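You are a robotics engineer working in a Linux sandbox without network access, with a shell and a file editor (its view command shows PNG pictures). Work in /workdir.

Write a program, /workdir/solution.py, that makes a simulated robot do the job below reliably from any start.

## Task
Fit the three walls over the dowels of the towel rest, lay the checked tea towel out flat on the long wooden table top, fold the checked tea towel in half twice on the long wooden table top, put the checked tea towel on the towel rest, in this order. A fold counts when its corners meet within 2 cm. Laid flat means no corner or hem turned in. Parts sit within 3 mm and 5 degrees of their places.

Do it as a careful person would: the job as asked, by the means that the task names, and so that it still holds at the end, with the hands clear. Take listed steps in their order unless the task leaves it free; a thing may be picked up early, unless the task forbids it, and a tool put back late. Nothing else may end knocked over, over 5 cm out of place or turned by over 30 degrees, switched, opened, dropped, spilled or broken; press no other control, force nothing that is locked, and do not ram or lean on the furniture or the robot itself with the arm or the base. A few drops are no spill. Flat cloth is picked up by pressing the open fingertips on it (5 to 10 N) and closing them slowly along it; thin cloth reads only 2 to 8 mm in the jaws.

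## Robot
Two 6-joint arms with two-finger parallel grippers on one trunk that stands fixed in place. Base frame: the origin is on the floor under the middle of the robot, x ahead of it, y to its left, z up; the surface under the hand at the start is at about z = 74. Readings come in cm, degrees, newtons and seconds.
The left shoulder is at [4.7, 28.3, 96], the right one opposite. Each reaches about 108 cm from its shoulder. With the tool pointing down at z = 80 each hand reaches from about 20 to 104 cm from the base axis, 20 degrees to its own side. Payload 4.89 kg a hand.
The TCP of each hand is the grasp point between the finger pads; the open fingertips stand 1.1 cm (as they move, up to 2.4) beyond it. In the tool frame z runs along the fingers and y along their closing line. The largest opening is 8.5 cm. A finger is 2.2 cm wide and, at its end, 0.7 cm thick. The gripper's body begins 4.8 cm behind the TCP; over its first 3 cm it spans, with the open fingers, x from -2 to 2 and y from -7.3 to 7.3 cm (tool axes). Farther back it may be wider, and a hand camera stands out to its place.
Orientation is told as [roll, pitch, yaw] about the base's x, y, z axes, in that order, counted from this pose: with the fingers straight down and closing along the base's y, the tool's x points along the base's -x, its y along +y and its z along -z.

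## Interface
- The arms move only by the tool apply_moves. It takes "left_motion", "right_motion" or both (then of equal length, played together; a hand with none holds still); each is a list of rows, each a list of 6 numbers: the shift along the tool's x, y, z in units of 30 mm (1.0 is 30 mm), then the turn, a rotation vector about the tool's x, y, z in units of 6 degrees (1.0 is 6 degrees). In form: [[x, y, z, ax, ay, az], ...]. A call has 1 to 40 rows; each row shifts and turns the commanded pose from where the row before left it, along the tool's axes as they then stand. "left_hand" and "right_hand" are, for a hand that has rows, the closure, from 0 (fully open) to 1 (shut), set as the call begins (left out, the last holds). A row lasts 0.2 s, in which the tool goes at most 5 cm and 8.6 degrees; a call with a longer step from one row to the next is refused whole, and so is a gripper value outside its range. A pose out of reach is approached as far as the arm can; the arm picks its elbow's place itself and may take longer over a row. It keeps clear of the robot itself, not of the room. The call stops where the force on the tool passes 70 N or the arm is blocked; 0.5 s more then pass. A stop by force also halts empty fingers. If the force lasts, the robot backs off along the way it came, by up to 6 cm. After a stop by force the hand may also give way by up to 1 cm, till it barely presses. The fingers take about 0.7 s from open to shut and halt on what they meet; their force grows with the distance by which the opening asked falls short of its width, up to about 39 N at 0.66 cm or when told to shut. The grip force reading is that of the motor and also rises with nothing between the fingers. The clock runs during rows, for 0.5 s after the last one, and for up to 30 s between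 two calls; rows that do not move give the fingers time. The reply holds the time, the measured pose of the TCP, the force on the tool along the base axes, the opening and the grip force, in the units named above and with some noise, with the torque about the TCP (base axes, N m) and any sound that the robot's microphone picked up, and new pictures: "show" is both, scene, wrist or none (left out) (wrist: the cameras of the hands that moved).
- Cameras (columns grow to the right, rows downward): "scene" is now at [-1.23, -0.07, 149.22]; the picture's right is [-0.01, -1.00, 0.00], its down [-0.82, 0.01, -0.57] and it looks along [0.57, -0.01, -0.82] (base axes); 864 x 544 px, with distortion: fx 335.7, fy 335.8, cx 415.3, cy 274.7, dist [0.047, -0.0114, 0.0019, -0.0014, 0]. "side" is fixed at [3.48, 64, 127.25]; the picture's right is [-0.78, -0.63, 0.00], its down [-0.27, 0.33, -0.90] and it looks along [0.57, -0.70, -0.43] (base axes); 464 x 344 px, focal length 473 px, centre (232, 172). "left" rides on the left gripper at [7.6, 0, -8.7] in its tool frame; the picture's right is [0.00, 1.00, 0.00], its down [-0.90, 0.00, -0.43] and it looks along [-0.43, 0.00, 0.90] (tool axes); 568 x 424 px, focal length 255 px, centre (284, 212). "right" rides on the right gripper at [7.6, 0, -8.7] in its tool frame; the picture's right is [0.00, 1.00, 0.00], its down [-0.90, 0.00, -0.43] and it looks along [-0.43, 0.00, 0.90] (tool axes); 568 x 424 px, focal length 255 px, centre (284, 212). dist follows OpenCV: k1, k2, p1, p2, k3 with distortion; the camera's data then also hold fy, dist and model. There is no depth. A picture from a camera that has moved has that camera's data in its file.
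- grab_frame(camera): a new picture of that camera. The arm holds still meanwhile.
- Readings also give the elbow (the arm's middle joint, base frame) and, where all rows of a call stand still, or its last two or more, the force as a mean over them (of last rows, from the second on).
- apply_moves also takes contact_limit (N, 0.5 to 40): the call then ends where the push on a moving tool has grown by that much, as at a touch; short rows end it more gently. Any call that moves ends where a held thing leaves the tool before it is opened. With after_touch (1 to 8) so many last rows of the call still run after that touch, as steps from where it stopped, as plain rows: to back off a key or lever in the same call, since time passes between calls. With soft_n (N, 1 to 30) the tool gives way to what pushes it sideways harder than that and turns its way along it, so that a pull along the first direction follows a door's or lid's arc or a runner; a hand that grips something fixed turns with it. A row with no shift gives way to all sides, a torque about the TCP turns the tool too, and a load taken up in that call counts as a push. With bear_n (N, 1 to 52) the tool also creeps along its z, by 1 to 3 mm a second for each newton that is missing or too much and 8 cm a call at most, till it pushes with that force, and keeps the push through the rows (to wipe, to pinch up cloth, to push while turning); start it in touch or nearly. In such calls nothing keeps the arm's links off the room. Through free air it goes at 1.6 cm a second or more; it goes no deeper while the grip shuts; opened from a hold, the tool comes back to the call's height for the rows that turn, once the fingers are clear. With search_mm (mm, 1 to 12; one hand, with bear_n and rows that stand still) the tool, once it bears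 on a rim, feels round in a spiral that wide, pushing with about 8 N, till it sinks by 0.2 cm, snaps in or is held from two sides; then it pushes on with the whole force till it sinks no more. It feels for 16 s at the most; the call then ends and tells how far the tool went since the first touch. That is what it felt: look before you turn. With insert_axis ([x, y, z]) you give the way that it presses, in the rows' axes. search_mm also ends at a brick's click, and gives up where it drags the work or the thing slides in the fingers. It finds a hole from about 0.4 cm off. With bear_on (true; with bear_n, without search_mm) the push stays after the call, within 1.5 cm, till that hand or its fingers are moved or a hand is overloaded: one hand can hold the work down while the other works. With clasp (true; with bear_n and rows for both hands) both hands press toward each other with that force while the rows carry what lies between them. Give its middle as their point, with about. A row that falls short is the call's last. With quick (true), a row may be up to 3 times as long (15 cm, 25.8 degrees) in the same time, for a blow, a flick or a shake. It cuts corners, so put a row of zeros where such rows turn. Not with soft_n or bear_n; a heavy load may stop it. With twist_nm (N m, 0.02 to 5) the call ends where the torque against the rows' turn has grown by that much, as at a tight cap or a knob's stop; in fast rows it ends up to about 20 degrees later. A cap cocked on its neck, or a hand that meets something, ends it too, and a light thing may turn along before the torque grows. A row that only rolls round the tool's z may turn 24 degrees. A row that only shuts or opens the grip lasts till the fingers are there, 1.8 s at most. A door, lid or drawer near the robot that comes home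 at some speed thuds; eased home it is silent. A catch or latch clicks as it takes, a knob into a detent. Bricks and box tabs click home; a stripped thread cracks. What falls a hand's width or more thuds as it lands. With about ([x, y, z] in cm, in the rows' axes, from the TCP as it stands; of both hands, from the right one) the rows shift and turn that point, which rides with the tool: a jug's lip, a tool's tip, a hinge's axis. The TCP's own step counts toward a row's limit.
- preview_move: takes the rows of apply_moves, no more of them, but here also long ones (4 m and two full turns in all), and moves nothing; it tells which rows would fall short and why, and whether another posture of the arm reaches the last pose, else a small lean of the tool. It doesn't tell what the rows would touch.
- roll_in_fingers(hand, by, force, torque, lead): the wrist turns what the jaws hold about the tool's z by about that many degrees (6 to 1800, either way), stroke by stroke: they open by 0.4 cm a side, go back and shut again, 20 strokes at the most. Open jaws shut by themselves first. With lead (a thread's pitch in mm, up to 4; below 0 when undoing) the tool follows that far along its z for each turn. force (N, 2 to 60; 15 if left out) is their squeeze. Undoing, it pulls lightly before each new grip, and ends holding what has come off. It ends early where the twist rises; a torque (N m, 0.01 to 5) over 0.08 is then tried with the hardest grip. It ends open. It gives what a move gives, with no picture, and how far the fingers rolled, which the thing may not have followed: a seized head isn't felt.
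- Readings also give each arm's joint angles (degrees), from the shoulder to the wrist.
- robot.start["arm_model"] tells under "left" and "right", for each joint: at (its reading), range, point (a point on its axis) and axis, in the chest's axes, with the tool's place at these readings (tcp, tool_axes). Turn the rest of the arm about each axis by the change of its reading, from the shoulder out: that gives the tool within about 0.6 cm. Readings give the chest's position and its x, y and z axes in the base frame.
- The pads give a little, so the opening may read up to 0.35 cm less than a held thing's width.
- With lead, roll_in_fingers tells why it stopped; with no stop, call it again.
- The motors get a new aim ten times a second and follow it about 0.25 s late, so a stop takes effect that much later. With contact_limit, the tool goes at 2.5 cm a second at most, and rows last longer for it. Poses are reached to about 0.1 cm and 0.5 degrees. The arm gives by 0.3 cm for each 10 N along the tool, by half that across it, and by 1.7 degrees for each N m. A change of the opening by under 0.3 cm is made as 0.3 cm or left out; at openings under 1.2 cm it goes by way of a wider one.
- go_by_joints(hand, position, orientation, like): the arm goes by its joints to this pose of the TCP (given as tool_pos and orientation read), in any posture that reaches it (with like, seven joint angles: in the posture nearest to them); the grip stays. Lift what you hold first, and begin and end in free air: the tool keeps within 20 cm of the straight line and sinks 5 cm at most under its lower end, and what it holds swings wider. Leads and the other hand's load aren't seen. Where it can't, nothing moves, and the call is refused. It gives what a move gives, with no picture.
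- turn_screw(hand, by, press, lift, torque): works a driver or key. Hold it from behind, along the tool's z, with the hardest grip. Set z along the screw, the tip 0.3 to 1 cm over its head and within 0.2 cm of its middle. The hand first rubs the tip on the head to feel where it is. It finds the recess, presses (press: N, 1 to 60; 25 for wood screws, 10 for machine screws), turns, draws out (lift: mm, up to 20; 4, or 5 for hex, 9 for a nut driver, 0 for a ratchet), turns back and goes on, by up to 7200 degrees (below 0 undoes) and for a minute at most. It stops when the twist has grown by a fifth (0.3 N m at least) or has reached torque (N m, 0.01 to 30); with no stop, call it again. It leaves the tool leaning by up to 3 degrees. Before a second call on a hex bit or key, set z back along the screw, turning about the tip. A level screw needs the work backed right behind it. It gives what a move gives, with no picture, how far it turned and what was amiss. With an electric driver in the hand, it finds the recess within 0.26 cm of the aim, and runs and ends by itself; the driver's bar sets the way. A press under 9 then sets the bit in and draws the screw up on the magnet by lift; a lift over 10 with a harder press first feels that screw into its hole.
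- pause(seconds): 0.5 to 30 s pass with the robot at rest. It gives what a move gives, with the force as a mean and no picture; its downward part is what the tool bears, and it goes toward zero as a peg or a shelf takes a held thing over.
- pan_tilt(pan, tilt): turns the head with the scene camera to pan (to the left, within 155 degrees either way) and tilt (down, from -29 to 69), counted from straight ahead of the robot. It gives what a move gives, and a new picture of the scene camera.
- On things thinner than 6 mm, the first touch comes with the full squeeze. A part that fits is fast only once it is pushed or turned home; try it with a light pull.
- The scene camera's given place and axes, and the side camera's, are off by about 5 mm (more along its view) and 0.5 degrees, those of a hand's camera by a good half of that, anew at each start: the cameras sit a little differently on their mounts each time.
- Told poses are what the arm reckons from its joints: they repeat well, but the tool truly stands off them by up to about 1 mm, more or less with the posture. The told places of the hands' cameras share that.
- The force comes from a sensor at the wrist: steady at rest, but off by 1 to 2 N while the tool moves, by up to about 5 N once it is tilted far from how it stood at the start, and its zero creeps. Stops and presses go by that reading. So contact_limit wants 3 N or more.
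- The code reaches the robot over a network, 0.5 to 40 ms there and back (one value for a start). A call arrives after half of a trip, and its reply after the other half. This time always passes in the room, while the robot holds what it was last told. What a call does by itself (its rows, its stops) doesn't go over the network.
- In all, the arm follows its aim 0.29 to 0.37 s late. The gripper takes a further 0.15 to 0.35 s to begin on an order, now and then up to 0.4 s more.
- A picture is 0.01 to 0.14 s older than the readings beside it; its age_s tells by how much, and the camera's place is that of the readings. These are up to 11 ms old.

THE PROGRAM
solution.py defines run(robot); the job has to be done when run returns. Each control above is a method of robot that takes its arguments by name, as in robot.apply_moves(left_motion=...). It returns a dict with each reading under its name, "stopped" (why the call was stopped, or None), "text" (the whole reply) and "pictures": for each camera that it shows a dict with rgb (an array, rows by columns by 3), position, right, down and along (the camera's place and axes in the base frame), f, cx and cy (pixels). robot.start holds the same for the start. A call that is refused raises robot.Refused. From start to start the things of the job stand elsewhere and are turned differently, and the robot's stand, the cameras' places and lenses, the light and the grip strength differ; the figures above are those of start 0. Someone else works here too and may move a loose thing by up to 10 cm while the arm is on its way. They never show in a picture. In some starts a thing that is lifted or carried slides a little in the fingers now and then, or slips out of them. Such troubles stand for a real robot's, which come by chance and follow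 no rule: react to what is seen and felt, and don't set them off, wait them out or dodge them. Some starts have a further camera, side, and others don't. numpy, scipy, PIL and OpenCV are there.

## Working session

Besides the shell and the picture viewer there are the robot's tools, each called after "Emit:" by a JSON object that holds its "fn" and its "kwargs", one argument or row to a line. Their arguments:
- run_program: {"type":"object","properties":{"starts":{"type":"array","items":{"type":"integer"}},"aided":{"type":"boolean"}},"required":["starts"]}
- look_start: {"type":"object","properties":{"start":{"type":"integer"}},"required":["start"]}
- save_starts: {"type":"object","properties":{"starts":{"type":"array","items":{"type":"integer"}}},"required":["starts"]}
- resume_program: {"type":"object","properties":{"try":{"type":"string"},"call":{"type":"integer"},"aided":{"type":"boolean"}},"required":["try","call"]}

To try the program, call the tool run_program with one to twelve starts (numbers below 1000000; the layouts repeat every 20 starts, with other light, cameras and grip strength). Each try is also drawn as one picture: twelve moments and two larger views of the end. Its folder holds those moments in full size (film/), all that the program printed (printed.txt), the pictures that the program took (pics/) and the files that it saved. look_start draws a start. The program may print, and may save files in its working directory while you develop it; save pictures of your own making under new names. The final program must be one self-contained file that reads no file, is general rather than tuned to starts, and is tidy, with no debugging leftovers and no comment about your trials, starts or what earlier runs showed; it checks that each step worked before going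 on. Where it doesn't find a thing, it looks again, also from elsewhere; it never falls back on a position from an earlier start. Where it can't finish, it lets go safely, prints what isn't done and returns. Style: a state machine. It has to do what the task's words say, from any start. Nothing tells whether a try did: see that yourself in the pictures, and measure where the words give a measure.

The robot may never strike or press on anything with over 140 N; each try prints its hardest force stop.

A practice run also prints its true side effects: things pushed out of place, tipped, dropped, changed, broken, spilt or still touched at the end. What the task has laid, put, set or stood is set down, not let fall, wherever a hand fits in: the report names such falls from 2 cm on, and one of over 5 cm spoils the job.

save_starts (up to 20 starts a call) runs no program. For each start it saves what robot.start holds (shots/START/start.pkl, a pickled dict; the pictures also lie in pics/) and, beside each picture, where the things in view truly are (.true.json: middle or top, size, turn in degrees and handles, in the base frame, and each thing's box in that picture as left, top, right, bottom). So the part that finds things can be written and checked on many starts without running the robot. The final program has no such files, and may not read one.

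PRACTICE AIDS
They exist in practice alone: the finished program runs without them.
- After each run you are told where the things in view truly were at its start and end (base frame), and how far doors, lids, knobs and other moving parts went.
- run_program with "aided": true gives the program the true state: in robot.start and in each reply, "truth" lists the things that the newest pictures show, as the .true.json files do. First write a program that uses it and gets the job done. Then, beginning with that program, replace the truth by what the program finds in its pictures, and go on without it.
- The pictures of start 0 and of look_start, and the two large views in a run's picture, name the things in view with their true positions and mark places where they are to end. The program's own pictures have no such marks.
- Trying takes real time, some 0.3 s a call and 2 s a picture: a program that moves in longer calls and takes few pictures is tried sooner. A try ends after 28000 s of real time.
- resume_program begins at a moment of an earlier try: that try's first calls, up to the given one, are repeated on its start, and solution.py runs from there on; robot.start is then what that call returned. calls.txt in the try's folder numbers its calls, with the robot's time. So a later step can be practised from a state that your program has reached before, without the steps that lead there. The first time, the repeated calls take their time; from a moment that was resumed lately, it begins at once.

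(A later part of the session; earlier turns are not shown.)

```bash
cd /workdir && cut -c1-250 runs/049_start140/log.txt; tail -32 runs/049_start140/calls.txt | tr '\n' ';'
```

```text
[   5|431.3]    seen [[42.8, 0.3, 74.1], [42.9, 44.8, 74.1], [72.5, 45.0, 74.4], [72.2, 1.5, 74.2]] 0.99 74.60 gaps [44.5, 43.5, 29.4, 29.6, 53.7, 52.3]
[   5|431.3] sheet [28.91 43.99] dent 1.03 skew 1.63
[  51|443.5]    smoothed -51.54 [ 1.3 -1.   4.7] [-1.   1.2  3.6]
[  75|452.2]    seen [[42.8, 0.6, 74.1], [42.8, 45.1, 74.1], [72.3, 45.3, 74.5], [72.3, 1.1, 74.2]] 0.99 74.70 gaps [44.5, 44.2, 29.5, 29.5, 53.6, 53.0]
[  75|452.2] sheet [29.18 44.21] dent 0.69 skew 0.78
[ 131|465.7]    smoothed -52.28 [ 1.5 -1.3  5.6] [-1.5  1.2  5.9]
[ 149|474.3]    seen [[42.9, 0.7, 74.1], [42.7, 45.2, 74.1], [72.3, 45.4, 74.5], [72.4, 0.9, 74.2]] 0.99 74.70 gaps [44.5, 44.5, 29.5, 29.6, 53.5, 53.3]
[ 149|474.3] sheet [29.34 44.37] dent 0.63 skew 0.21
[ 241|492.8]    pinched 4.40 () [('right', 0.27, 10.8), ('left', 0.27, 11.6)]
[ 269|497.9]    hanging [ 0.7 -0.1 -0.1] [-0.1 -0.2  0.5] [[36.9, 31.4, 76.5], [37.3, 31.5, 76.5], [66.6, 32.9, 76.8], [66.2, 31.1, 76.3]] 0.06 98.70 gaps [0.4, 1.9, 29.3, 29.3, 29.7, 28.9]
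[ 348|513.1]    seen [[36.8, 22.4, 74.5], [37.2, 23.0, 74.5], [66.8, 22.8, 74.7], [66.5, 22.5, 74.2]] 0.52 75.70 gaps [0.7, 0.7, 29.7, 29.6, 30.0, 29.3]
[ 348|513.1] sheet [29.9  22.22] dent 0.65 skew -0.18
[ 348|513.1] FOLD2
[ 447|532.5]    pinched 0.35 44.80
[ 493|537.9]    tent [[38.5, 14.4, 74.4], [38.8, 14.9, 74.5], [64.8, 14.3, 74.8], [64.7, 14.4, 74.3]] 0.30 89.80 gaps [0.6, 0.5, 26.2, 26.0, 26.3, 25.9]
[ 543|545.9]    squeezed 0.41 44.40
[ 615|552.9]    hanging [0.2 1.1 0.2] [-0.6  0.7  1.6] [[67.8, 23.6, 76.8], [68.1, 23.8, 77.8], [70.6, 24.0, 77.4], [69.2, 23.7, 76.3]] 0.07 91.70 gaps [1.1, 1.8, 1.5, 2.5, 2.9, 1.9]
[ 743|565.3] released   mean [58.5 23.8 74.5] dx [ 0.4 -1.1 -0.   0.8] dy [-0.1  0.3  0.1 -0.1] z [74.1 74.1 74.9 75. ] MAX 2.1 top 76.00 w 1.49 1.43
[ 755|569.1]    ironed [ 1.2 -0.2  1.1] [0.4 0.1 1.9] [ 44.16  20.61  74.46 -89.6   -0.1   -0.1 ]
[ 771|579.3]    seen [[58.9, 23.7, 74.2], [57.5, 24.1, 74.1], [58.1, 23.8, 75.0], [59.2, 23.7, 75.0]] 0.27 76.00 gaps [1.5, 1.1, 0.9, 1.1, 1.1, 2.0]
[ 771|579.3] sheet [15.54 22.05] dent 0.93 skew 0.10
291 521.6 s apply_moves;292 523.1 s apply_moves;293 525.7 s apply_moves;294 527.3 s apply_moves;295 527.3 s grab_frame;296 528.9 s apply_moves;297 530.0 s apply_moves;298 530.0 s grab_frame;299 531.5 s apply_moves;300 532.5 s apply_moves;301 532.5 s grab_frame;302 535.2 s apply_moves;303 537.9 s apply_moves;304 537.9 s grab_frame;305 543.6 s apply_moves;306 545.9 s apply_moves;307 548.3 s apply_moves;308 551.6 s apply_moves;309 552.9 s apply_moves;310 552.9 s grab_frame;311 556.8 s apply_moves;312 559.3 s apply_moves;313 561.3 s apply_moves;314 562.6 s apply_moves;315 565.3 s apply_moves;316 565.3 s grab_frame;317 566.6 s apply_moves;318 569.1 s apply_moves;319 571.1 s apply_moves;320 575.2 s apply_moves;321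 579.3 s apply_moves;322 579.3 s grab_frame;
```

```bash
cd /workdir && ls dev && wc -l dev/*.py
```

```text
build.py
cloth.py
clothvis.py
core.py
cz.py
devtools.py
ears.py
folds.py
j1.py
j2.py
job.py
k1.py
l.sh
last.py
lg.py
mk.sh
mock.py
mocky.py
mont.py
off.py
p1.py
pairs.py
shear.py
sk.py
sub.py
t_corner.py
t_edge.py
t_shear.py
t_sheet.py
t_stray.py
tent.py
w1.py
w2.py
walls.py
wallvis.py
wr.py
x1.py
x2.py
x3.py
x4.py
xlib.py
y1.py
ylib.py
zoomc.py
zoomd.py
    12 dev/build.py
   496 dev/cloth.py
   120 dev/clothvis.py
   358 dev/core.py
    10 dev/cz.py
   109 dev/devtools.py
    25 dev/ears.py
    20 dev/folds.py
     1 dev/j1.py
    15 dev/j2.py
   190 dev/job.py
    46 dev/k1.py
     9 dev/last.py
    28 dev/lg.py
    77 dev/mock.py
    12 dev/mocky.py
    20 dev/mont.py
     7 dev/off.py
    19 dev/p1.py
    26 dev/pairs.py
    17 dev/shear.py
    11 dev/sk.py
     6 dev/sub.py
    15 dev/t_corner.py
    26 dev/t_edge.py
    24 dev/t_shear.py
    26 dev/t_sheet.py
    19 dev/t_stray.py
    10 dev/tent.py
    12 dev/w1.py
    37 dev/w2.py
   334 dev/walls.py
   291 dev/wallvis.py
     9 dev/wr.py
    22 dev/x1.py
    30 dev/x2.py
    32 dev/x3.py
    45 dev/x4.py
    18 dev/xlib.py
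    11 dev/y1.py
    46 dev/ylib.py
    20 dev/zoomc.py
    21 dev/zoomd.py
  2682 total
```

```bash
cd /workdir && cat dev/job.py && cat dev/j1.py && cat dev/build.py
```

```text
# ---------------------------------------------------------------- the job

TIME_LIMIT = 3000.0
MOST_FAILURES = 8
STEPS = ("fitting the walls", "laying the towel flat", "the first fold", "the second fold", "putting the towel on the rest")


class Job:
    """The state machine: each state does one thing and returns the state that follows, or None at the end."""

    def __init__(self, robot):
        self.rig = Rig(robot)
        self.joiner = Joiner(self.rig)
        self.folder = self.outline = self.sheet = None
        self.uncalibrated = list(HANDS)
        self.steps_done = self.lays = self.dog_ears = self.area = 0
        self.pulls = []
        self.after_survey = self.check_laid
        self.after_setback = self.put_wall_back

    # ---- the walls

    def locate_rest(self):
        if self.joiner.frame is None:
            self.joiner.find_rest()
        return self.calibrate if self.uncalibrated else self.check_walls

    def calibrate(self):
        self.joiner.calibrate_camera(self.uncalibrated[0])
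        self.uncalibrated.pop(0)
        return self.locate_rest

    def check_walls(self):
        self.after_setback = self.put_wall_back
        self.joiner.inspect()
        if len(self.joiner.fitted) < len(SEATS):
            self.steps_done, self.after_survey = 0, self.check_laid
            return self.fit_wall
        self.folder = self.folder or Folder(self.rig, self.joiner.frame, self.joiner.edge)
        self.folder.rest = self.joiner.frame
        self.steps_done = max(self.steps_done, 1)
        return self.clear_hands if self.steps_done == len(STEPS) else self.survey

    def fit_wall(self):
        self.joiner.fit_next_wall()
        return self.check_walls

    # ---- judging the towel

    def survey(self):
        self.after_setback = self.put_towel_down
        self.outline = self.folder.survey()
        self.sheet = Sheet(self.outline)
        note("sheet", self.sheet.size, "dent", float(self.sheet.dent), self.sheet.frame, "area", self.outline.area)  # DEV
        return self.after_survey

    def check_laid(self):
        sheet, self.steps_done, self.after_survey = self.sheet, 1, self.check_laid
        if self.pulls[-1:] == [self.pull_hems] and sheet.measures(FLAT, 0.65, 1.8, 1.0):
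            self.steps_done = 2
            return self.fold_across
        corners = sheet.corner_states(-1) + sheet.corner_states(1)
        gaining, self.area = self.outline.area > self.area + 8, self.outline.area
        only_pleated = min(corners) > DOG_EARED and sheet.measures(FLAT, np.array([10.5, 4.0]), 2.2, 6.5)
        note("   corners", corners, "narrow %.1f" % sheet.narrowest())  # DEV
        if (only_pleated or sheet.measures(FLAT, 1.2, 1.8, 1.3)) and len(self.pulls) < (7 if gaining else 2):
            return self.pull_diagonals if not self.pulls or sheet.narrowest() < 27.3 else self.pull_hems
        self.dog_ears = self.dog_ears + 1 if DOG_EARED in corners else 0
        if self.lays < 5 and self.dog_ears < 3 and (sheet.shows_long_edge(-1) or sheet.shows_long_edge(1)):
            return self.lay_again
        return self.draw_out

    def check_half(self):
        if not self.sheet.measures(HALF, 1.2, 1.2, 1.4):
            return self.undo_folds
        self.steps_done = 3
        return self.fold_along

    def check_quarter(self):
        if not self.sheet.measures(QUARTER, 1.2, 0.95, 2.7):
            return self.undo_folds
        self.steps_done = 4
        return self.put_on_rest

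    def check_put(self):
        if off_plate(self.folder.rest, self.sheet.corners).max() > 0 or not self.sheet.measures(QUARTER, 1.6, 1.1, 2.9):
            return self.undo_folds
        self.steps_done = 5
        return self.check_walls

    # ---- handling the towel

    def draw_out(self):
        self.lays, self.dog_ears, self.pulls = 0, 0, []
        self.folder.draw_out(self.folder.handiest_tip(self.outline), 2.5)
        self.after_survey = self.double_over
        return self.survey

    def undo_folds(self):
        """Draws a towel whose layers still lie together out by the corner where they are open."""
        if self.outline.area > 0.55 * TOWEL.prod() or self.sheet.dent > 4:
            return self.check_laid
        self.steps_done, self.after_survey = 1, self.check_laid
        self.folder.draw_out(self.sheet.tips[2], 4.2)
        self.after_survey = self.double_over
        return self.survey

    def double_over(self):
        self.after_survey = self.check_laid
        if self.folder.lay_diagonal(self.outline) > TOWEL[0]:
            self.after_survey = self.open_out
        return self.survey

    def open_out(self):
        self.after_survey = self.check_laid
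        self.folder.open_out(self.outline)
        return self.survey

    def lay_again(self):
        """Lays the towel out from its better long edge; the one that trailed last time is seldom the worse."""
        self.lays, self.pulls = self.lays + 1, []
        side = max((self.folder.trailing, -self.folder.trailing),
                   key=lambda side: (self.sheet.shows_long_edge(side), min(*self.sheet.corner_states(side), PUCKERED)))
        note("   side", side, "trailing", self.folder.trailing)  # DEV
        self.folder.lay_again(self.sheet, side)
        return self.survey

    def pull_diagonals(self):
        self.pulls.append(self.pull_diagonals)
        self.folder.pull_diagonals(self.sheet)
        return self.survey

    def pull_hems(self):
        self.pulls.append(self.pull_hems)
        self.folder.pull_hems(self.sheet)
        return self.survey

    def fold_across(self):
        self.lays, self.dog_ears, self.pulls = 0, 0, []
        self.folder.fold_across(self.sheet)
        self.after_survey = self.check_half
        return self.survey

    def fold_along(self):
        self.folder.fold_along(self.sheet)
        self.after_survey = self.check_quarter
        return self.check_walls

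    def put_on_rest(self):
        self.folder.put_on_rest(self.sheet)
        self.after_survey = self.check_put
        return self.survey

    # ---- setbacks and the end

    def put_wall_back(self):
        self.joiner.put_back()
        return self.locate_rest

    def put_towel_down(self):
        self.folder.put_down()
        return self.survey

    def give_up(self):
        self.after_setback()
        return self.clear_hands

    def clear_hands(self):
        self.rig.travel(PARKING, **jaws(HANDS, FULL_OPENING))


def run(robot):
    job, failures = Job(robot), collections.Counter()
    state = job.locate_rest
    while state is not None and failures[job.give_up] + failures[job.clear_hands] < 3:
        if state != job.clear_hands and (max(failures.values(), default=0) >= MOST_FAILURES
                                         or job.rig.now["time"] > TIME_LIMIT):
            state = job.give_up
        try:
            note("STATE", state.__name__)  # DEV
            following = state()
            failures[state], state = 0, following
        except (Setback, ValueError) as setback:
            print(f"Setback in {state.__name__}: {setback}")
            note("SETBACK", state.__name__, setback); oops(setback)  # DEV
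            failures[state] += 1
            state = job.after_setback
    print("Not done: " + ", ".join(STEPS[job.steps_done:]) if job.steps_done < len(STEPS) else "The job is done.")
TIME_LIMIT = 950
import sys,re
parts=['core','wallvis','walls','clothvis','cloth']
main=sys.argv[1]
src=''.join(open(f'/workdir/dev/{p}.py').read() for p in parts)
if main=='final':
    src+=open('/workdir/dev/job.py').read()
    src=''.join(l for l in src.splitlines(True) if not l.rstrip().endswith('# DEV'))
else:
    src+=open('/workdir/dev/job.py').read() if main.startswith('j') else ''
    src+='\n\n'+open('/workdir/dev/devtools.py').read()+open('/workdir/dev/xlib.py').read()+(open('/workdir/dev/ylib.py').read() if main.startswith('y') else '')+open(f'/workdir/dev/{main}.py').read()+'\n'+'\n'.join(sys.argv[2:])+'\n'
compile(src,'solution.py','exec')
open('/workdir/solution.py','w').write(src)
```

```bash
cd /workdir && sed -n 1,420p dev/cloth.py
```

```text
# ---------------------------------------------------------------- handling the towel

PRESS = 7.0
STROKE = 5.0
EMPTY = 0.1
SURE_GRIP = 0.17
DRAG = 6.0
IRON = [(1.0, 2.2, 0), (1.9, 0.5, 0)]
HANG_LEVEL = TABLE + 56.0
TRAIL = heading(66)
# How layered cloth is taken along a line: its thickness; where the right hand pinches, from the line's closed end;
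# the line's height at its open end, what it is shortened by and its slope when raised; how far from the open end
# and how wide the left hand grips; and how far under the line each hand's fingertips then lie.
Ridge = collections.namedtuple("Ridge", "thickness pinch_at height shortening slope along opening depths")
MIDDLE_RIDGE = Ridge(0.0, (0.3, 0.0), 1.2, 0.0, 42.0, 3.6, 5.4, {"right": 2.3, "left": 2.8})
CREASE_RIDGE = Ridge(0.5, (1.1, -0.5), 1.0, 1.2, 45.0, 5.0, 6.5, {"right": 2.0, "left": 2.8})


class Folder:
    """Lays the towel out beside the rest, folds it and puts it on the rest."""

    def __init__(self, rig, rest, edge):
        self.rig, self.rest, self.edge = rig, rest, edge
        near = np.clip(edge + 9, 35, 54)
        self.middle = np.array([near + TOWEL[1] / 2, rest[1] + 20 + TOWEL[0] / 2])
        self.far = edge + 42
        self.last_seen = None
        self.trailing = -1

    # ---- looking

    def level_at(self, point):
        return PLATE_TOP if off_plate(self.rest, point) < 0 else TABLE

    def search(self):
        """Where the towel is, as the head sees it or else a hand."""
        rig = self.rig
        rig.travel(PARKING, **jaws(HANDS, FULL_OPENING))
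        lookouts = [("left", y) for y in (40, 10)] + [("right", y) for y in (-20, -50)]
        for camera, y in [("scene", 0)] + lookouts:
            if camera in HANDS:
                rig.travel(dict(PARKING, **{camera: pose_at((self.edge + 20, y), TABLE + 42)}))
            outline = Outline(rig.look(camera), (self.edge + 26, 5), (70, 130))
            if outline.area > 100:
                return outline.points.mean(0)
        raise Setback("the towel was not found")

    def survey(self):
        """The whole towel as a hand sees it from above."""
        rig = self.rig
        for height in (41, 41, 47, 47):
            over = self.search() if self.last_seen is None else self.last_seen
            hand, other = HANDS if over[1] > self.rest[1] + 12 else HANDS[::-1]
            rig.park(other)
            eye = pose_at((max(over[0], 36), over[1]), TABLE + height)
            eye[:2] -= 0.55 * height * across(np.radians(rig.behind_tip(hand, eye)[4:]))
            rig.travel({hand: eye}, **jaws([hand], FULL_OPENING))
            outline = Outline(rig.look(hand, ABOVE_FINGERS), over, 90, self.level_at(over) + 0.3)
            self.last_seen = (outline.points.min(0) + outline.points.max(0)) / 2 if outline.area > 100 else None
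            sketch("survey", outline, rig)  # DEV
            if self.last_seen is not None and outline.whole:
                return outline
        self.last_seen = None
        raise Setback("the towel was not seen whole")

    # ---- gripping

    def press(self, hands, force):
        """Lowers the fingertips until they bear on what is under them."""
        for rows in (7, 4, 4, 4):
            hovering = [hand for hand in hands if self.rig.force(hand)[2] < 0.6 * force]
            if hovering:
                self.rig.hold(hovering, rows, bear_n=force)

    def pinch(self, tips, opening, steps=1, hovering=()):
        """Presses the open fingertips down at these poses and shuts them; returns the hands that got nothing.

        The hovering hands have bare table under their fingertips, and shut just above it.
        """
        rig, pressing = self.rig, [hand for hand in tips if hand not in hovering]
        rig.glide({hand: raised(tip, 0.8) for hand, tip in tips.items()}, 14.0, **jaws(tips, opening))
        for hand in hovering:
            rig.settle(hand, rig.behind_tip(hand, raised(tips[hand], 0.18)))
            rig.hold([hand], **jaws([hand], 0))
        if pressing:
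            self.press(pressing, PRESS)
            for width in np.linspace(opening, 0, steps + 1)[1:]:
                if "force" in (rig.hold(pressing, bear_n=PRESS, **jaws(pressing, width)) or ""):
                    raise Setback("the fingers jammed on the table")
        rig.move({hand: raised(rig.pose(hand), 2) for hand in tips}, 8.0, **jaws(tips, 0))
        note("   pinched", opening, hovering, [(h, rig.opening(h), rig.now[h + "_grasp_force"]) for h in tips])  # DEV
        return [hand for hand in tips if rig.opening(hand) < SURE_GRIP]

    def corner_close_by(self, hand, point, inward, leeway=4.0):
        """Looks again at a corner under a hand; returns its place, its direction into the cloth and the outline."""
        close = Outline(self.rig.look(hand, ABOVE_FINGERS), point, 20, self.level_at(point) + 0.3)
        seen, direction = close.tip(-heading(inward), close.around(point, leeway + 1))
        sketch("close", close, self.rig, [(seen, direction)])  # DEV
        if np.linalg.norm(seen - point) > leeway:
            raise Setback("the towel is not where it was seen")
        return seen, wrap(direction, near=inward), close

    def take_corners(self, corners, inset=1.9, opening=4.9):
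        """Takes corners (hand -> point, direction into the cloth, direction that it will have) along their middles.

        Returns for each hand the yaw at which the cloth leaves it in that later direction.
        """
        rig, turns, aims = self.rig, {}, {}
        for hand, (point, inward, later) in corners.items():
            inward = wrap(inward, near=later)
            midway = (inward + later) / 2
            turns[hand] = wrap(midway, 180, rig.azimuth(hand, point) - 30 * SIDE[hand]) - midway
            aims[hand] = (point, inward)
        for attempt in range(3):
            rig.travel({hand: pose_at(point + inset * heading(inward), TABLE + 12, inward + turns[hand])
                        for hand, (point, inward) in aims.items()}, **jaws(aims, FULL_OPENING))
            tips, hovering, width = {}, [], opening + 0.5 * attempt
            for hand in aims:
                point, inward, close = self.corner_close_by(hand, *aims[hand])
                aims[hand] = (point, inward)
                depth = inset + 0.5 * attempt
                tips[hand] = pose_at(point + depth * heading(inward), self.level_at(point), inward + turns[hand])
                if not close.covers(placed([*point, inward], [[depth + 1, -width / 2], [depth + 1, width / 2]])).any():
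                    hovering.append(hand)
            aims = {hand: aims[hand] for hand in self.pinch(tips, width, hovering=hovering)}
            if not aims:
                return {hand: later + turns[hand] for hand, (_, _, later) in corners.items()}
        raise Setback("a corner would not come into the fingers")

    def hem_grip(self, hand, corner, turn, side):
        """The fingertips' pose that pinches up a ridge along a long hem, from a close look at its corner."""
        corner, _, close = self.corner_close_by(hand, corner, turn - SIDE[hand] * (90 + 45 * side))
        frame, inward = np.append(corner, turn + close.grid_turn(corner, 8.0, turn)), -np.array([side, SIDE[hand]])
        depth, along = (seen_from(frame, close.points[close.around(corner, 10.0)]) * inward).T
        hem = depth[np.abs(along - 3.5) < 1.5].min()
        rim = max(along[np.abs(depth - hem - inside) < 0.5].min() for inside in (2.7, 6.7))
        tip = pose_at(placed(frame, inward * [hem + 4.8, rim + 0.9]), TABLE, frame[2] - 90 * SIDE[hand])
        sketch("close", close, self.rig, [(tip, frame[2])])  # DEV
        return corner, tip

    def take_hem(self, sheet, side):
        """Takes the near (side -1) or far (1) hem at both its ends."""
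        turn = sheet.frame[2]
        corners = {hand: point for hand, (point, _) in sheet.edge_tips(side).items()}
        for attempt in range(3):
            self.rig.travel({hand: pose_at(point - 4 * side * heading(turn), TABLE + 12, turn - 90 * SIDE[hand])
                             for hand, point in corners.items()}, **jaws(corners, FULL_OPENING))
            tips = {}
            for hand in corners:
                corners[hand], tips[hand] = self.hem_grip(hand, corners[hand], turn, side)
            corners = {hand: corners[hand] for hand in self.pinch(tips, 5.1 + 0.4 * attempt, steps=2)}
            if not corners:
                return
        raise Setback("the hem would not come into the fingers")

    def holds(self, hand):
        return EMPTY < self.rig.opening(hand) < 2.0

    def check_hold(self, hands=HANDS):
        if not all(self.holds(hand) for hand in hands):
            raise Setback("the towel slipped out of the fingers")

    def shake(self, hands, swing=4.0):
        """Flicks the hanging cloth to and fro, which throws turned-in hems and corners open."""
        rig = self.rig
        rig.play({hand: [shifted(rig.pose(hand), (by, 0)) for by in (swing, -swing) * 3 + (0,)] for hand in hands}, quick=True)
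        self.check_hold(hands)

    def let_go(self, hands, opening, away=(0, 0)):
        rig = self.rig
        rig.hold(hands, **jaws(hands, opening))
        clear = {hand: raised(shifted(rig.tip(hand), away), 2.5) for hand in hands}
        rig.glide({hand: [tip, pose_at(tip, tip[2] + 11, tip[3])] for hand, tip in clear.items()}, 14.0)

    def let_go_of_crease(self, level, opening, direction):
        """Lets go of a crease that points in a direction, and presses it down, which draws the upper layers even."""
        rig = self.rig
        tips = {hand: rig.tip(hand) for hand in HANDS}

        def way(*steps):
            return {hand: [pose_at(tip[:2] + ahead * direction, level + height, tip[3], share * tip[4:])
                           for ahead, height, share in steps] for hand, tip in tips.items()}

        rig.hold(HANDS, **jaws(HANDS, opening))
        rig.glide(way((2.0, 3.8, 1), (1.0, 5.5, 0)), 14.0)
        stack("released", rig)  # DEV
        rig.hold(HANDS, **jaws(HANDS, 0))
        rig.glide(way(*IRON), 4.0)
        note("   ironed", rig.force("left"), rig.force("right"), rig.tip("left"))  # DEV
        rig.glide(way((IRON[-1][0], 3, 0), (IRON[-1][0], 13, 0)), 14.0)

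    def put_down(self):
        """Sets whatever the hands still hold of the towel down on the table and lets go."""
        rig = self.rig
        self.last_seen = None
        lifted = [hand for hand in HANDS if self.holds(hand) and rig.tip(hand)[2] > TABLE + 4]
        idle = [hand for hand in HANDS if hand not in lifted]
        if idle:
            rig.hold(idle, **jaws(idle, 5.5))
            rig.travel({hand: PARKING[hand] for hand in idle})
        if lifted:
            here = np.mean([rig.tip(hand) for hand in lifted], axis=0)
            shift = np.r_[self.middle + [3, 0] - here[:2], 0, 0, 0, 0]
            rig.glide({hand: [raised(rig.tip(hand), max(TABLE + 35 - here[2], 0)),
                              pose_at(rig.tip(hand) + shift, TABLE + 35, rig.tip(hand)[3]),
                              pose_at(rig.tip(hand) + shift, TABLE + 3, rig.tip(hand)[3])] for hand in lifted}, 14.0)
            self.let_go(lifted, 5.5)

    # ---- two hands on one edge

    def span(self):
        return np.linalg.norm((self.rig.tip("left") - self.rig.tip("right"))[:3])

    def line(self):
        """The direction from the right hand to the left."""
        return bearing(self.rig.tip("left") - self.rig.tip("right"))

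    def carry(self, waypoints, line, yaws, span, speed, lean=(0.0, 0.0)):
        """Takes the middle between the hands through waypoints (x, y, z); the lean comes in over the last two."""
        shares = np.clip(np.arange(len(waypoints)) - len(waypoints) + 3, 0, 2) / 2
        self.rig.glide({hand: [pose_at(np.asarray(point[:2]) + SIDE[hand] * span / 2 * heading(line), point[2],
                                       yaws[hand], share * np.asarray(lean))
                               for point, share in zip(waypoints, shares)] for hand in HANDS}, speed)
        self.check_hold()

    def stretch(self, most):
        """Draws the hands apart until the cloth between them is taut; returns how far apart they then are."""
        rig = self.rig
        pull = np.r_[heading(self.line()) * (most - self.span()) / 2, 0, 0, 0, 0]
        rig.move({hand: rig.pose(hand) + SIDE[hand] * pull for hand in HANDS}, 2.4, contact_limit=3)
        note("   stretched", self.span(), rig.force("left"), rig.force("right"))  # DEV
        self.check_hold()
        return self.span()

    @staticmethod
    def hang_point(end, direction, drop, drag=DRAG):
        """Where the hands begin so that cloth which hangs by drop ends laid out behind the point end."""
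        return np.append(end - (drop + drag) * direction, TABLE + drop + 3)

    def lay(self, end, direction, drop, line, yaws, span, drag=DRAG, last=((3, 3), (0, 0.4)), lean=(0.0, 0.0)):
        """Lets the hanging cloth touch down, drags it straight and lays it out behind the hands."""
        way = ((drop + drag, drop + 1), (drop - 4, drop - 4)) + last
        self.rig.hold(HANDS, 3)
        if drop > 22.5: snap("settled", self.rig, HANDS)  # DEV
        if drop < 21: report("   hanging %s %s" % (self.rig.force("left"), self.rig.force("right")), self.rig)  # DEV
        self.carry([np.append(end - back * direction, TABLE + height) for back, height in way], line, yaws, span, 9.0, lean)

    # ---- laying the towel flat

    def handiest_tip(self, outline):
        """The sharpest tip of a heap that the left hand gets at."""
        def awkwardness(tip):
            point, inward = tip
            grip = point + 2.5 * heading(inward)
            return (outline.around(point, 4.0).mean() * outline.area
                    + 10 * max(6.0 - abs(off_plate(self.rest, grip)), 0) + 10 * max(self.edge + 5 - grip[0], 0)
                    + 10 * max(35 - grip[0], 0) + 3 * max(-self.rig.slack("left", pose_at(grip, TABLE + 12)), 0))

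        return min((outline.tip(heading(angle)) for angle in range(0, 360, 20)), key=awkwardness)

    def hang_and_drag(self, yaw, way):
        """Lifts what the left hand holds clear of the table, shakes it and drags it through points (x, y, height)."""
        rig = self.rig
        over = pose_at((self.drag_lane() + 2, self.middle[1] - 2), HANG_LEVEL, yaw)
        rig.glide({"left": [pose_at((3 * rig.tip("left") + over) / 4, TABLE + 22, yaw), over]}, 20.0)
        self.check_hold(["left"])
        self.shake(["left"])
        rig.glide({"left": pose_at(way[0], HANG_LEVEL, yaw)}, 14.0)
        rig.hold(["left"], 3)
        rig.glide({"left": [pose_at(point, TABLE + point[2], yaw) for point in way]}, 15.0)
        self.check_hold(["left"])

    def draw_out(self, tip, inset):
        """Lifts the towel by a tip and drags it, which leaves a corner trailing."""
        point, inward = tip
        self.rig.park("right", None if point[1] > -8 else RIGHT_ASIDE)
        yaw = self.take_corners({"left": (point, inward, inward)}, inset, 5.0)["left"]
        centre = np.array([self.drag_lane() + 2, self.middle[1] + 1])
        self.hang_and_drag(yaw, [np.append(centre + by * TRAIL, height) for by, height in ((22, 50), (-22, 12), (-22, 3))])
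        self.let_go(["left"], 5.5)
        self.last_seen = centre - 5 * TRAIL

    def drag_lane(self):
        return max(self.edge + 19, 45)

    def lay_diagonal(self, outline):
        """Hangs the towel by its trailing corner, takes the opposite one and lays it down doubled over."""
        rig = self.rig
        x, y = self.drag_lane(), self.middle[1]
        yaws = self.take_corners({"left": (*outline.tip(TRAIL), -90)})
        self.hang_and_drag(yaws["left"], [(x, y - 21, 52), (x, y + 18, 24)])
        rig.travel({"right": pose_at((x, y - 12), TABLE + 26, 90)}, **jaws(["right"], FULL_OPENING))
        tail = Outline(rig.look("right", ABOVE_FINGERS), (x, y - 10), 50)
        sketch("tail", tail, rig, [tail.tip([0, -1])])  # DEV
        yaws.update(self.take_corners({"right": (*tail.tip([0, -1]), 90)}))
        end, back = self.middle - [TOWEL[1] / 2, -1], np.array([-1.0, 0])
        self.carry([np.append(self.middle + [0, 1], TABLE + 28)], 90, yaws, min(self.span(), 38), 16.0)
        span = self.stretch(np.linalg.norm(TOWEL) - 1)
        self.shake(HANDS)
        self.carry([self.hang_point(end, back, 24)], 90, yaws, min(span - 1.5, 48), 12.0)
        self.lay(end, back, 24, 90, yaws, min(span - 1.5, 48))
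        self.let_go(HANDS, 5.5)
        self.last_seen = end + [12, 0]
        return span

    def open_out(self, outline):
        """Takes the upper flap of the doubled towel by its long edge and lays the towel out from it."""
        right, left = outline.tip([0, -1]), outline.tip([0, 1])
        along = unit(left[0] - right[0])
        outward, centre = -across(along), (left[0] + right[0]) / 2
        side = np.sign(outline.grid_turn(centre + 9 * outward, 6.0, bearing(along)))
        flap = outline.tip(outward + 0.2 * side * -along, (outline.points - centre) @ along * -side > -2)
        note("   flap", outline.grid_turn(centre + 9 * outward, 6.0, bearing(along)), flap, (flap[0] - centre) @ outward)  # DEV
        if (flap[0] - centre) @ outward < 14:
            raise Setback("the towel shows no free flap")
        corners = {"left": left, "right": flap} if side > 0 else {"left": flap, "right": right}
        yaws = self.take_corners({hand: (*corners[hand], -135 * SIDE[hand]) for hand in HANDS})
        self.lay_out(1, yaws, TOWEL[0], TOWEL[1] - 1.0, 2.0, ((3, 3), (0, 0.4)))
        self.let_go(HANDS, 5.5)

    def lay_out(self, way, yaws, width, drop, ahead, last, lean=(0.0, 0.0)):
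        """Hangs the towel taut by the long edge that the hands hold, shakes it and lays it out, away from the robot
        (way 1) or toward it (-1), leaving room for what will lie ahead of the hands. Returns their goal and span."""
        near = max(self.edge + 1, 27) if way > 0 else max(self.edge + 5, 33.5)
        far = np.clip(min(self.far + 1, 86), near + TOWEL[1] + 6, near + TOWEL[1] + 12)
        start, hem = (near, far)[::way]
        end, direction = np.array([hem - way * ahead, self.middle[1]]), np.array([way, 0.0])
        drag = abs(end[0] - start) - drop
        here = (self.rig.tip("left") + self.rig.tip("right"))[:2] / 2
        over = np.array([self.drag_lane() + 2, self.middle[1]])
        self.carry([np.append((here + over) / 2, TABLE + 20), np.append(over, TABLE + drop + 5)], 90, yaws,
                   min(self.span() - 1.5, 39), 16.0)
        span = self.stretch(width) - 0.4
        self.shake(HANDS, 6.0)
        self.carry([self.hang_point(end, direction, drop, drag)], 90, yaws, span, 12.0)
        self.lay(end, direction, drop, 90, yaws, span, drag, last, lean)
        self.last_seen, self.trailing = np.array([hem - way * TOWEL[1] / 2, end[1]]), -way
        return end, span

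    def lay_again(self, sheet, side):
        """Lays the towel out anew from a long edge. The strip beyond the fingers is set down pointing ahead;
        the ridge by which the towel was held stays behind it as a pleat."""
        direction = np.array([side, 0.0])
        yaws, ahead = {hand: -90.0 * SIDE[hand] for hand in HANDS}, lean_toward(direction, 45)
        self.take_hem(sheet, side)
        end, span = self.lay_out(side, yaws, TOWEL[0] - 1.3, TOWEL[1] - 7.0, 6.0, ((7, 9), (0, 5)), ahead)
        for forward, height in ((-2.3, 1.7), (1.5, 1.4)):
            self.carry([np.append(end + forward * direction, TABLE + height)], 90, yaws, span, 6.0, ahead)
        sideview("down", self.rig)  # DEV
        self.let_go(HANDS, 2.0, -2.5 * direction)

    def pull_apart(self, sheet, sides, length, beyond, drift=(0.0, 0.0)):
        """Draws two corners (hand -> near or far side) apart under the fingertips, this far beyond their due
        distance, and both of them along by a drift in the sheet's frame."""
        rig, turn = self.rig, sheet.frame[2]
        inward = {hand: turn - SIDE[hand] * (90 + 45 * sides[hand]) for hand in HANDS}
        yaws = {hand: wrap(inward[hand], 180) for hand in HANDS}
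        corners = {hand: sheet.edge_tips(sides[hand])[hand][0] for hand in HANDS}
        leans = {hand: rig.cramped_lean(hand, corners[hand]) for hand in HANDS}
        rig.travel({hand: pose_at(corners[hand], TABLE + 12, yaws[hand], leans[hand]) for hand in HANDS},
                   **jaws(HANDS, FULL_OPENING))
        corners = {hand: self.corner_close_by(hand, corners[hand], inward[hand], 5.5)[0] for hand in HANDS}
        line = corners["left"] - corners["right"]
        pull = (max(length - np.linalg.norm(line), 0) + beyond) / 2 * unit(line)
        drift = placed([0, 0, turn], drift)
        drift[1] += np.clip(3.0 - off_plate(self.rest, corners["right"] + drift - pull), 0, 4)
        rig.glide({hand: [pose_at(corners[hand] + 2.3 * heading(inward[hand]), TABLE + height, yaws[hand], leans[hand])
                          for height in (6, 1.0)] for hand in HANDS}, 10.0, **jaws(HANDS, 0.5))
        self.press(HANDS, STROKE)
        rig.move({hand: shifted(rig.pose(hand), drift + SIDE[hand] * pull) for hand in HANDS}, 2.5, bear_n=STROKE)
        note("   smoothed", float(length - np.linalg.norm(line)), rig.force("left"), rig.force("right"))  # DEV
        rig.move({hand: [raised(rig.pose(hand), by) for by in (1, 9)] for hand in HANDS}, (5.0, 12.0))

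    def pull_diagonals(self, sheet):
        """Opens pleats across the towel; the fingertips slide on over the corners and press them flat."""
        for side, beyond in ((-1, 2.6), (1, 1.2)):
            self.pull_apart(sheet, {"left": side, "right": -side}, np.linalg.norm(TOWEL), beyond)

    def pull_hems(self, sheet):
        """Takes the slack out of both long hems."""
        for side in (-self.trailing, self.trailing):
            self.pull_apart(sheet, {"left": side, "right": side}, TOWEL[0], 1.5, (1.5 * side, 0))

    def square_up(self, sheet):
        """Stretches the shorter diagonal until it matches the other."""
        side = -1 if sheet.skew() > 0 else 1
        self.pull_apart(sheet, {"left": side, "right": -side}, 0, 0.5 + 0.5 * abs(sheet.skew()))

    # ---- folding

    def check_unmoved(self, hand, sheet):
        """Looks whether the towel under a hand still lies as it was surveyed."""
        close = Outline(self.rig.look(hand, ABOVE_FINGERS), self.rig.tip(hand), 30, TABLE + 0.5)
        sketch("unmoved", close, self.rig)  # DEV
        if not close.agrees_with(sheet.outline):
            raise Setback("the towel is not where it was seen")

    def fold_across(self, sheet):
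        """Pinches up the middles of both long edges, so that the halves hang together, and lays them down."""
        rig = self.rig
        near, far = sheet.on_middle_line([-1, 0]), sheet.on_middle_line([1, 0])
        line = bearing(far - near)
        tips = {"right": pose_at(near + 0.9 * heading(line), TABLE, line),
                "left": pose_at(far - 0.9 * heading(line), TABLE, line)}
        rig.travel({hand: raised(tip, 10) for hand, tip in tips.items()}, **jaws(HANDS, FULL_OPENING))
        for hand in HANDS:
            self.check_unmoved(hand, sheet)
        if self.pinch(tips, 4.4, steps=2):
            raise Setback("the middle of the towel did not come into the fingers")
        yaws, span, drop = {hand: 0.0 for hand in HANDS}, max(self.span(), TOWEL[1] - 2.1), TOWEL[0] / 2 - 2.3
        end, direction = self.middle - [0, TOWEL[0] / 2 - 3], np.array([0, -1.0])
        self.carry([np.append((near + far) / 2, TABLE + 0.6 * drop), self.hang_point(end, direction, drop, drag=9)],
                   0, yaws, span, 9.0)
        self.lay(end, direction, drop, 0, yaws, span, 9, ((3, 3), (0, 0.6)))
        self.let_go(HANDS, 3.0, 1.5 * direction)
        self.last_seen = end + [0, 9]

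    def take_ridge(self, sheet, closed_end, open_end, ridge):
```

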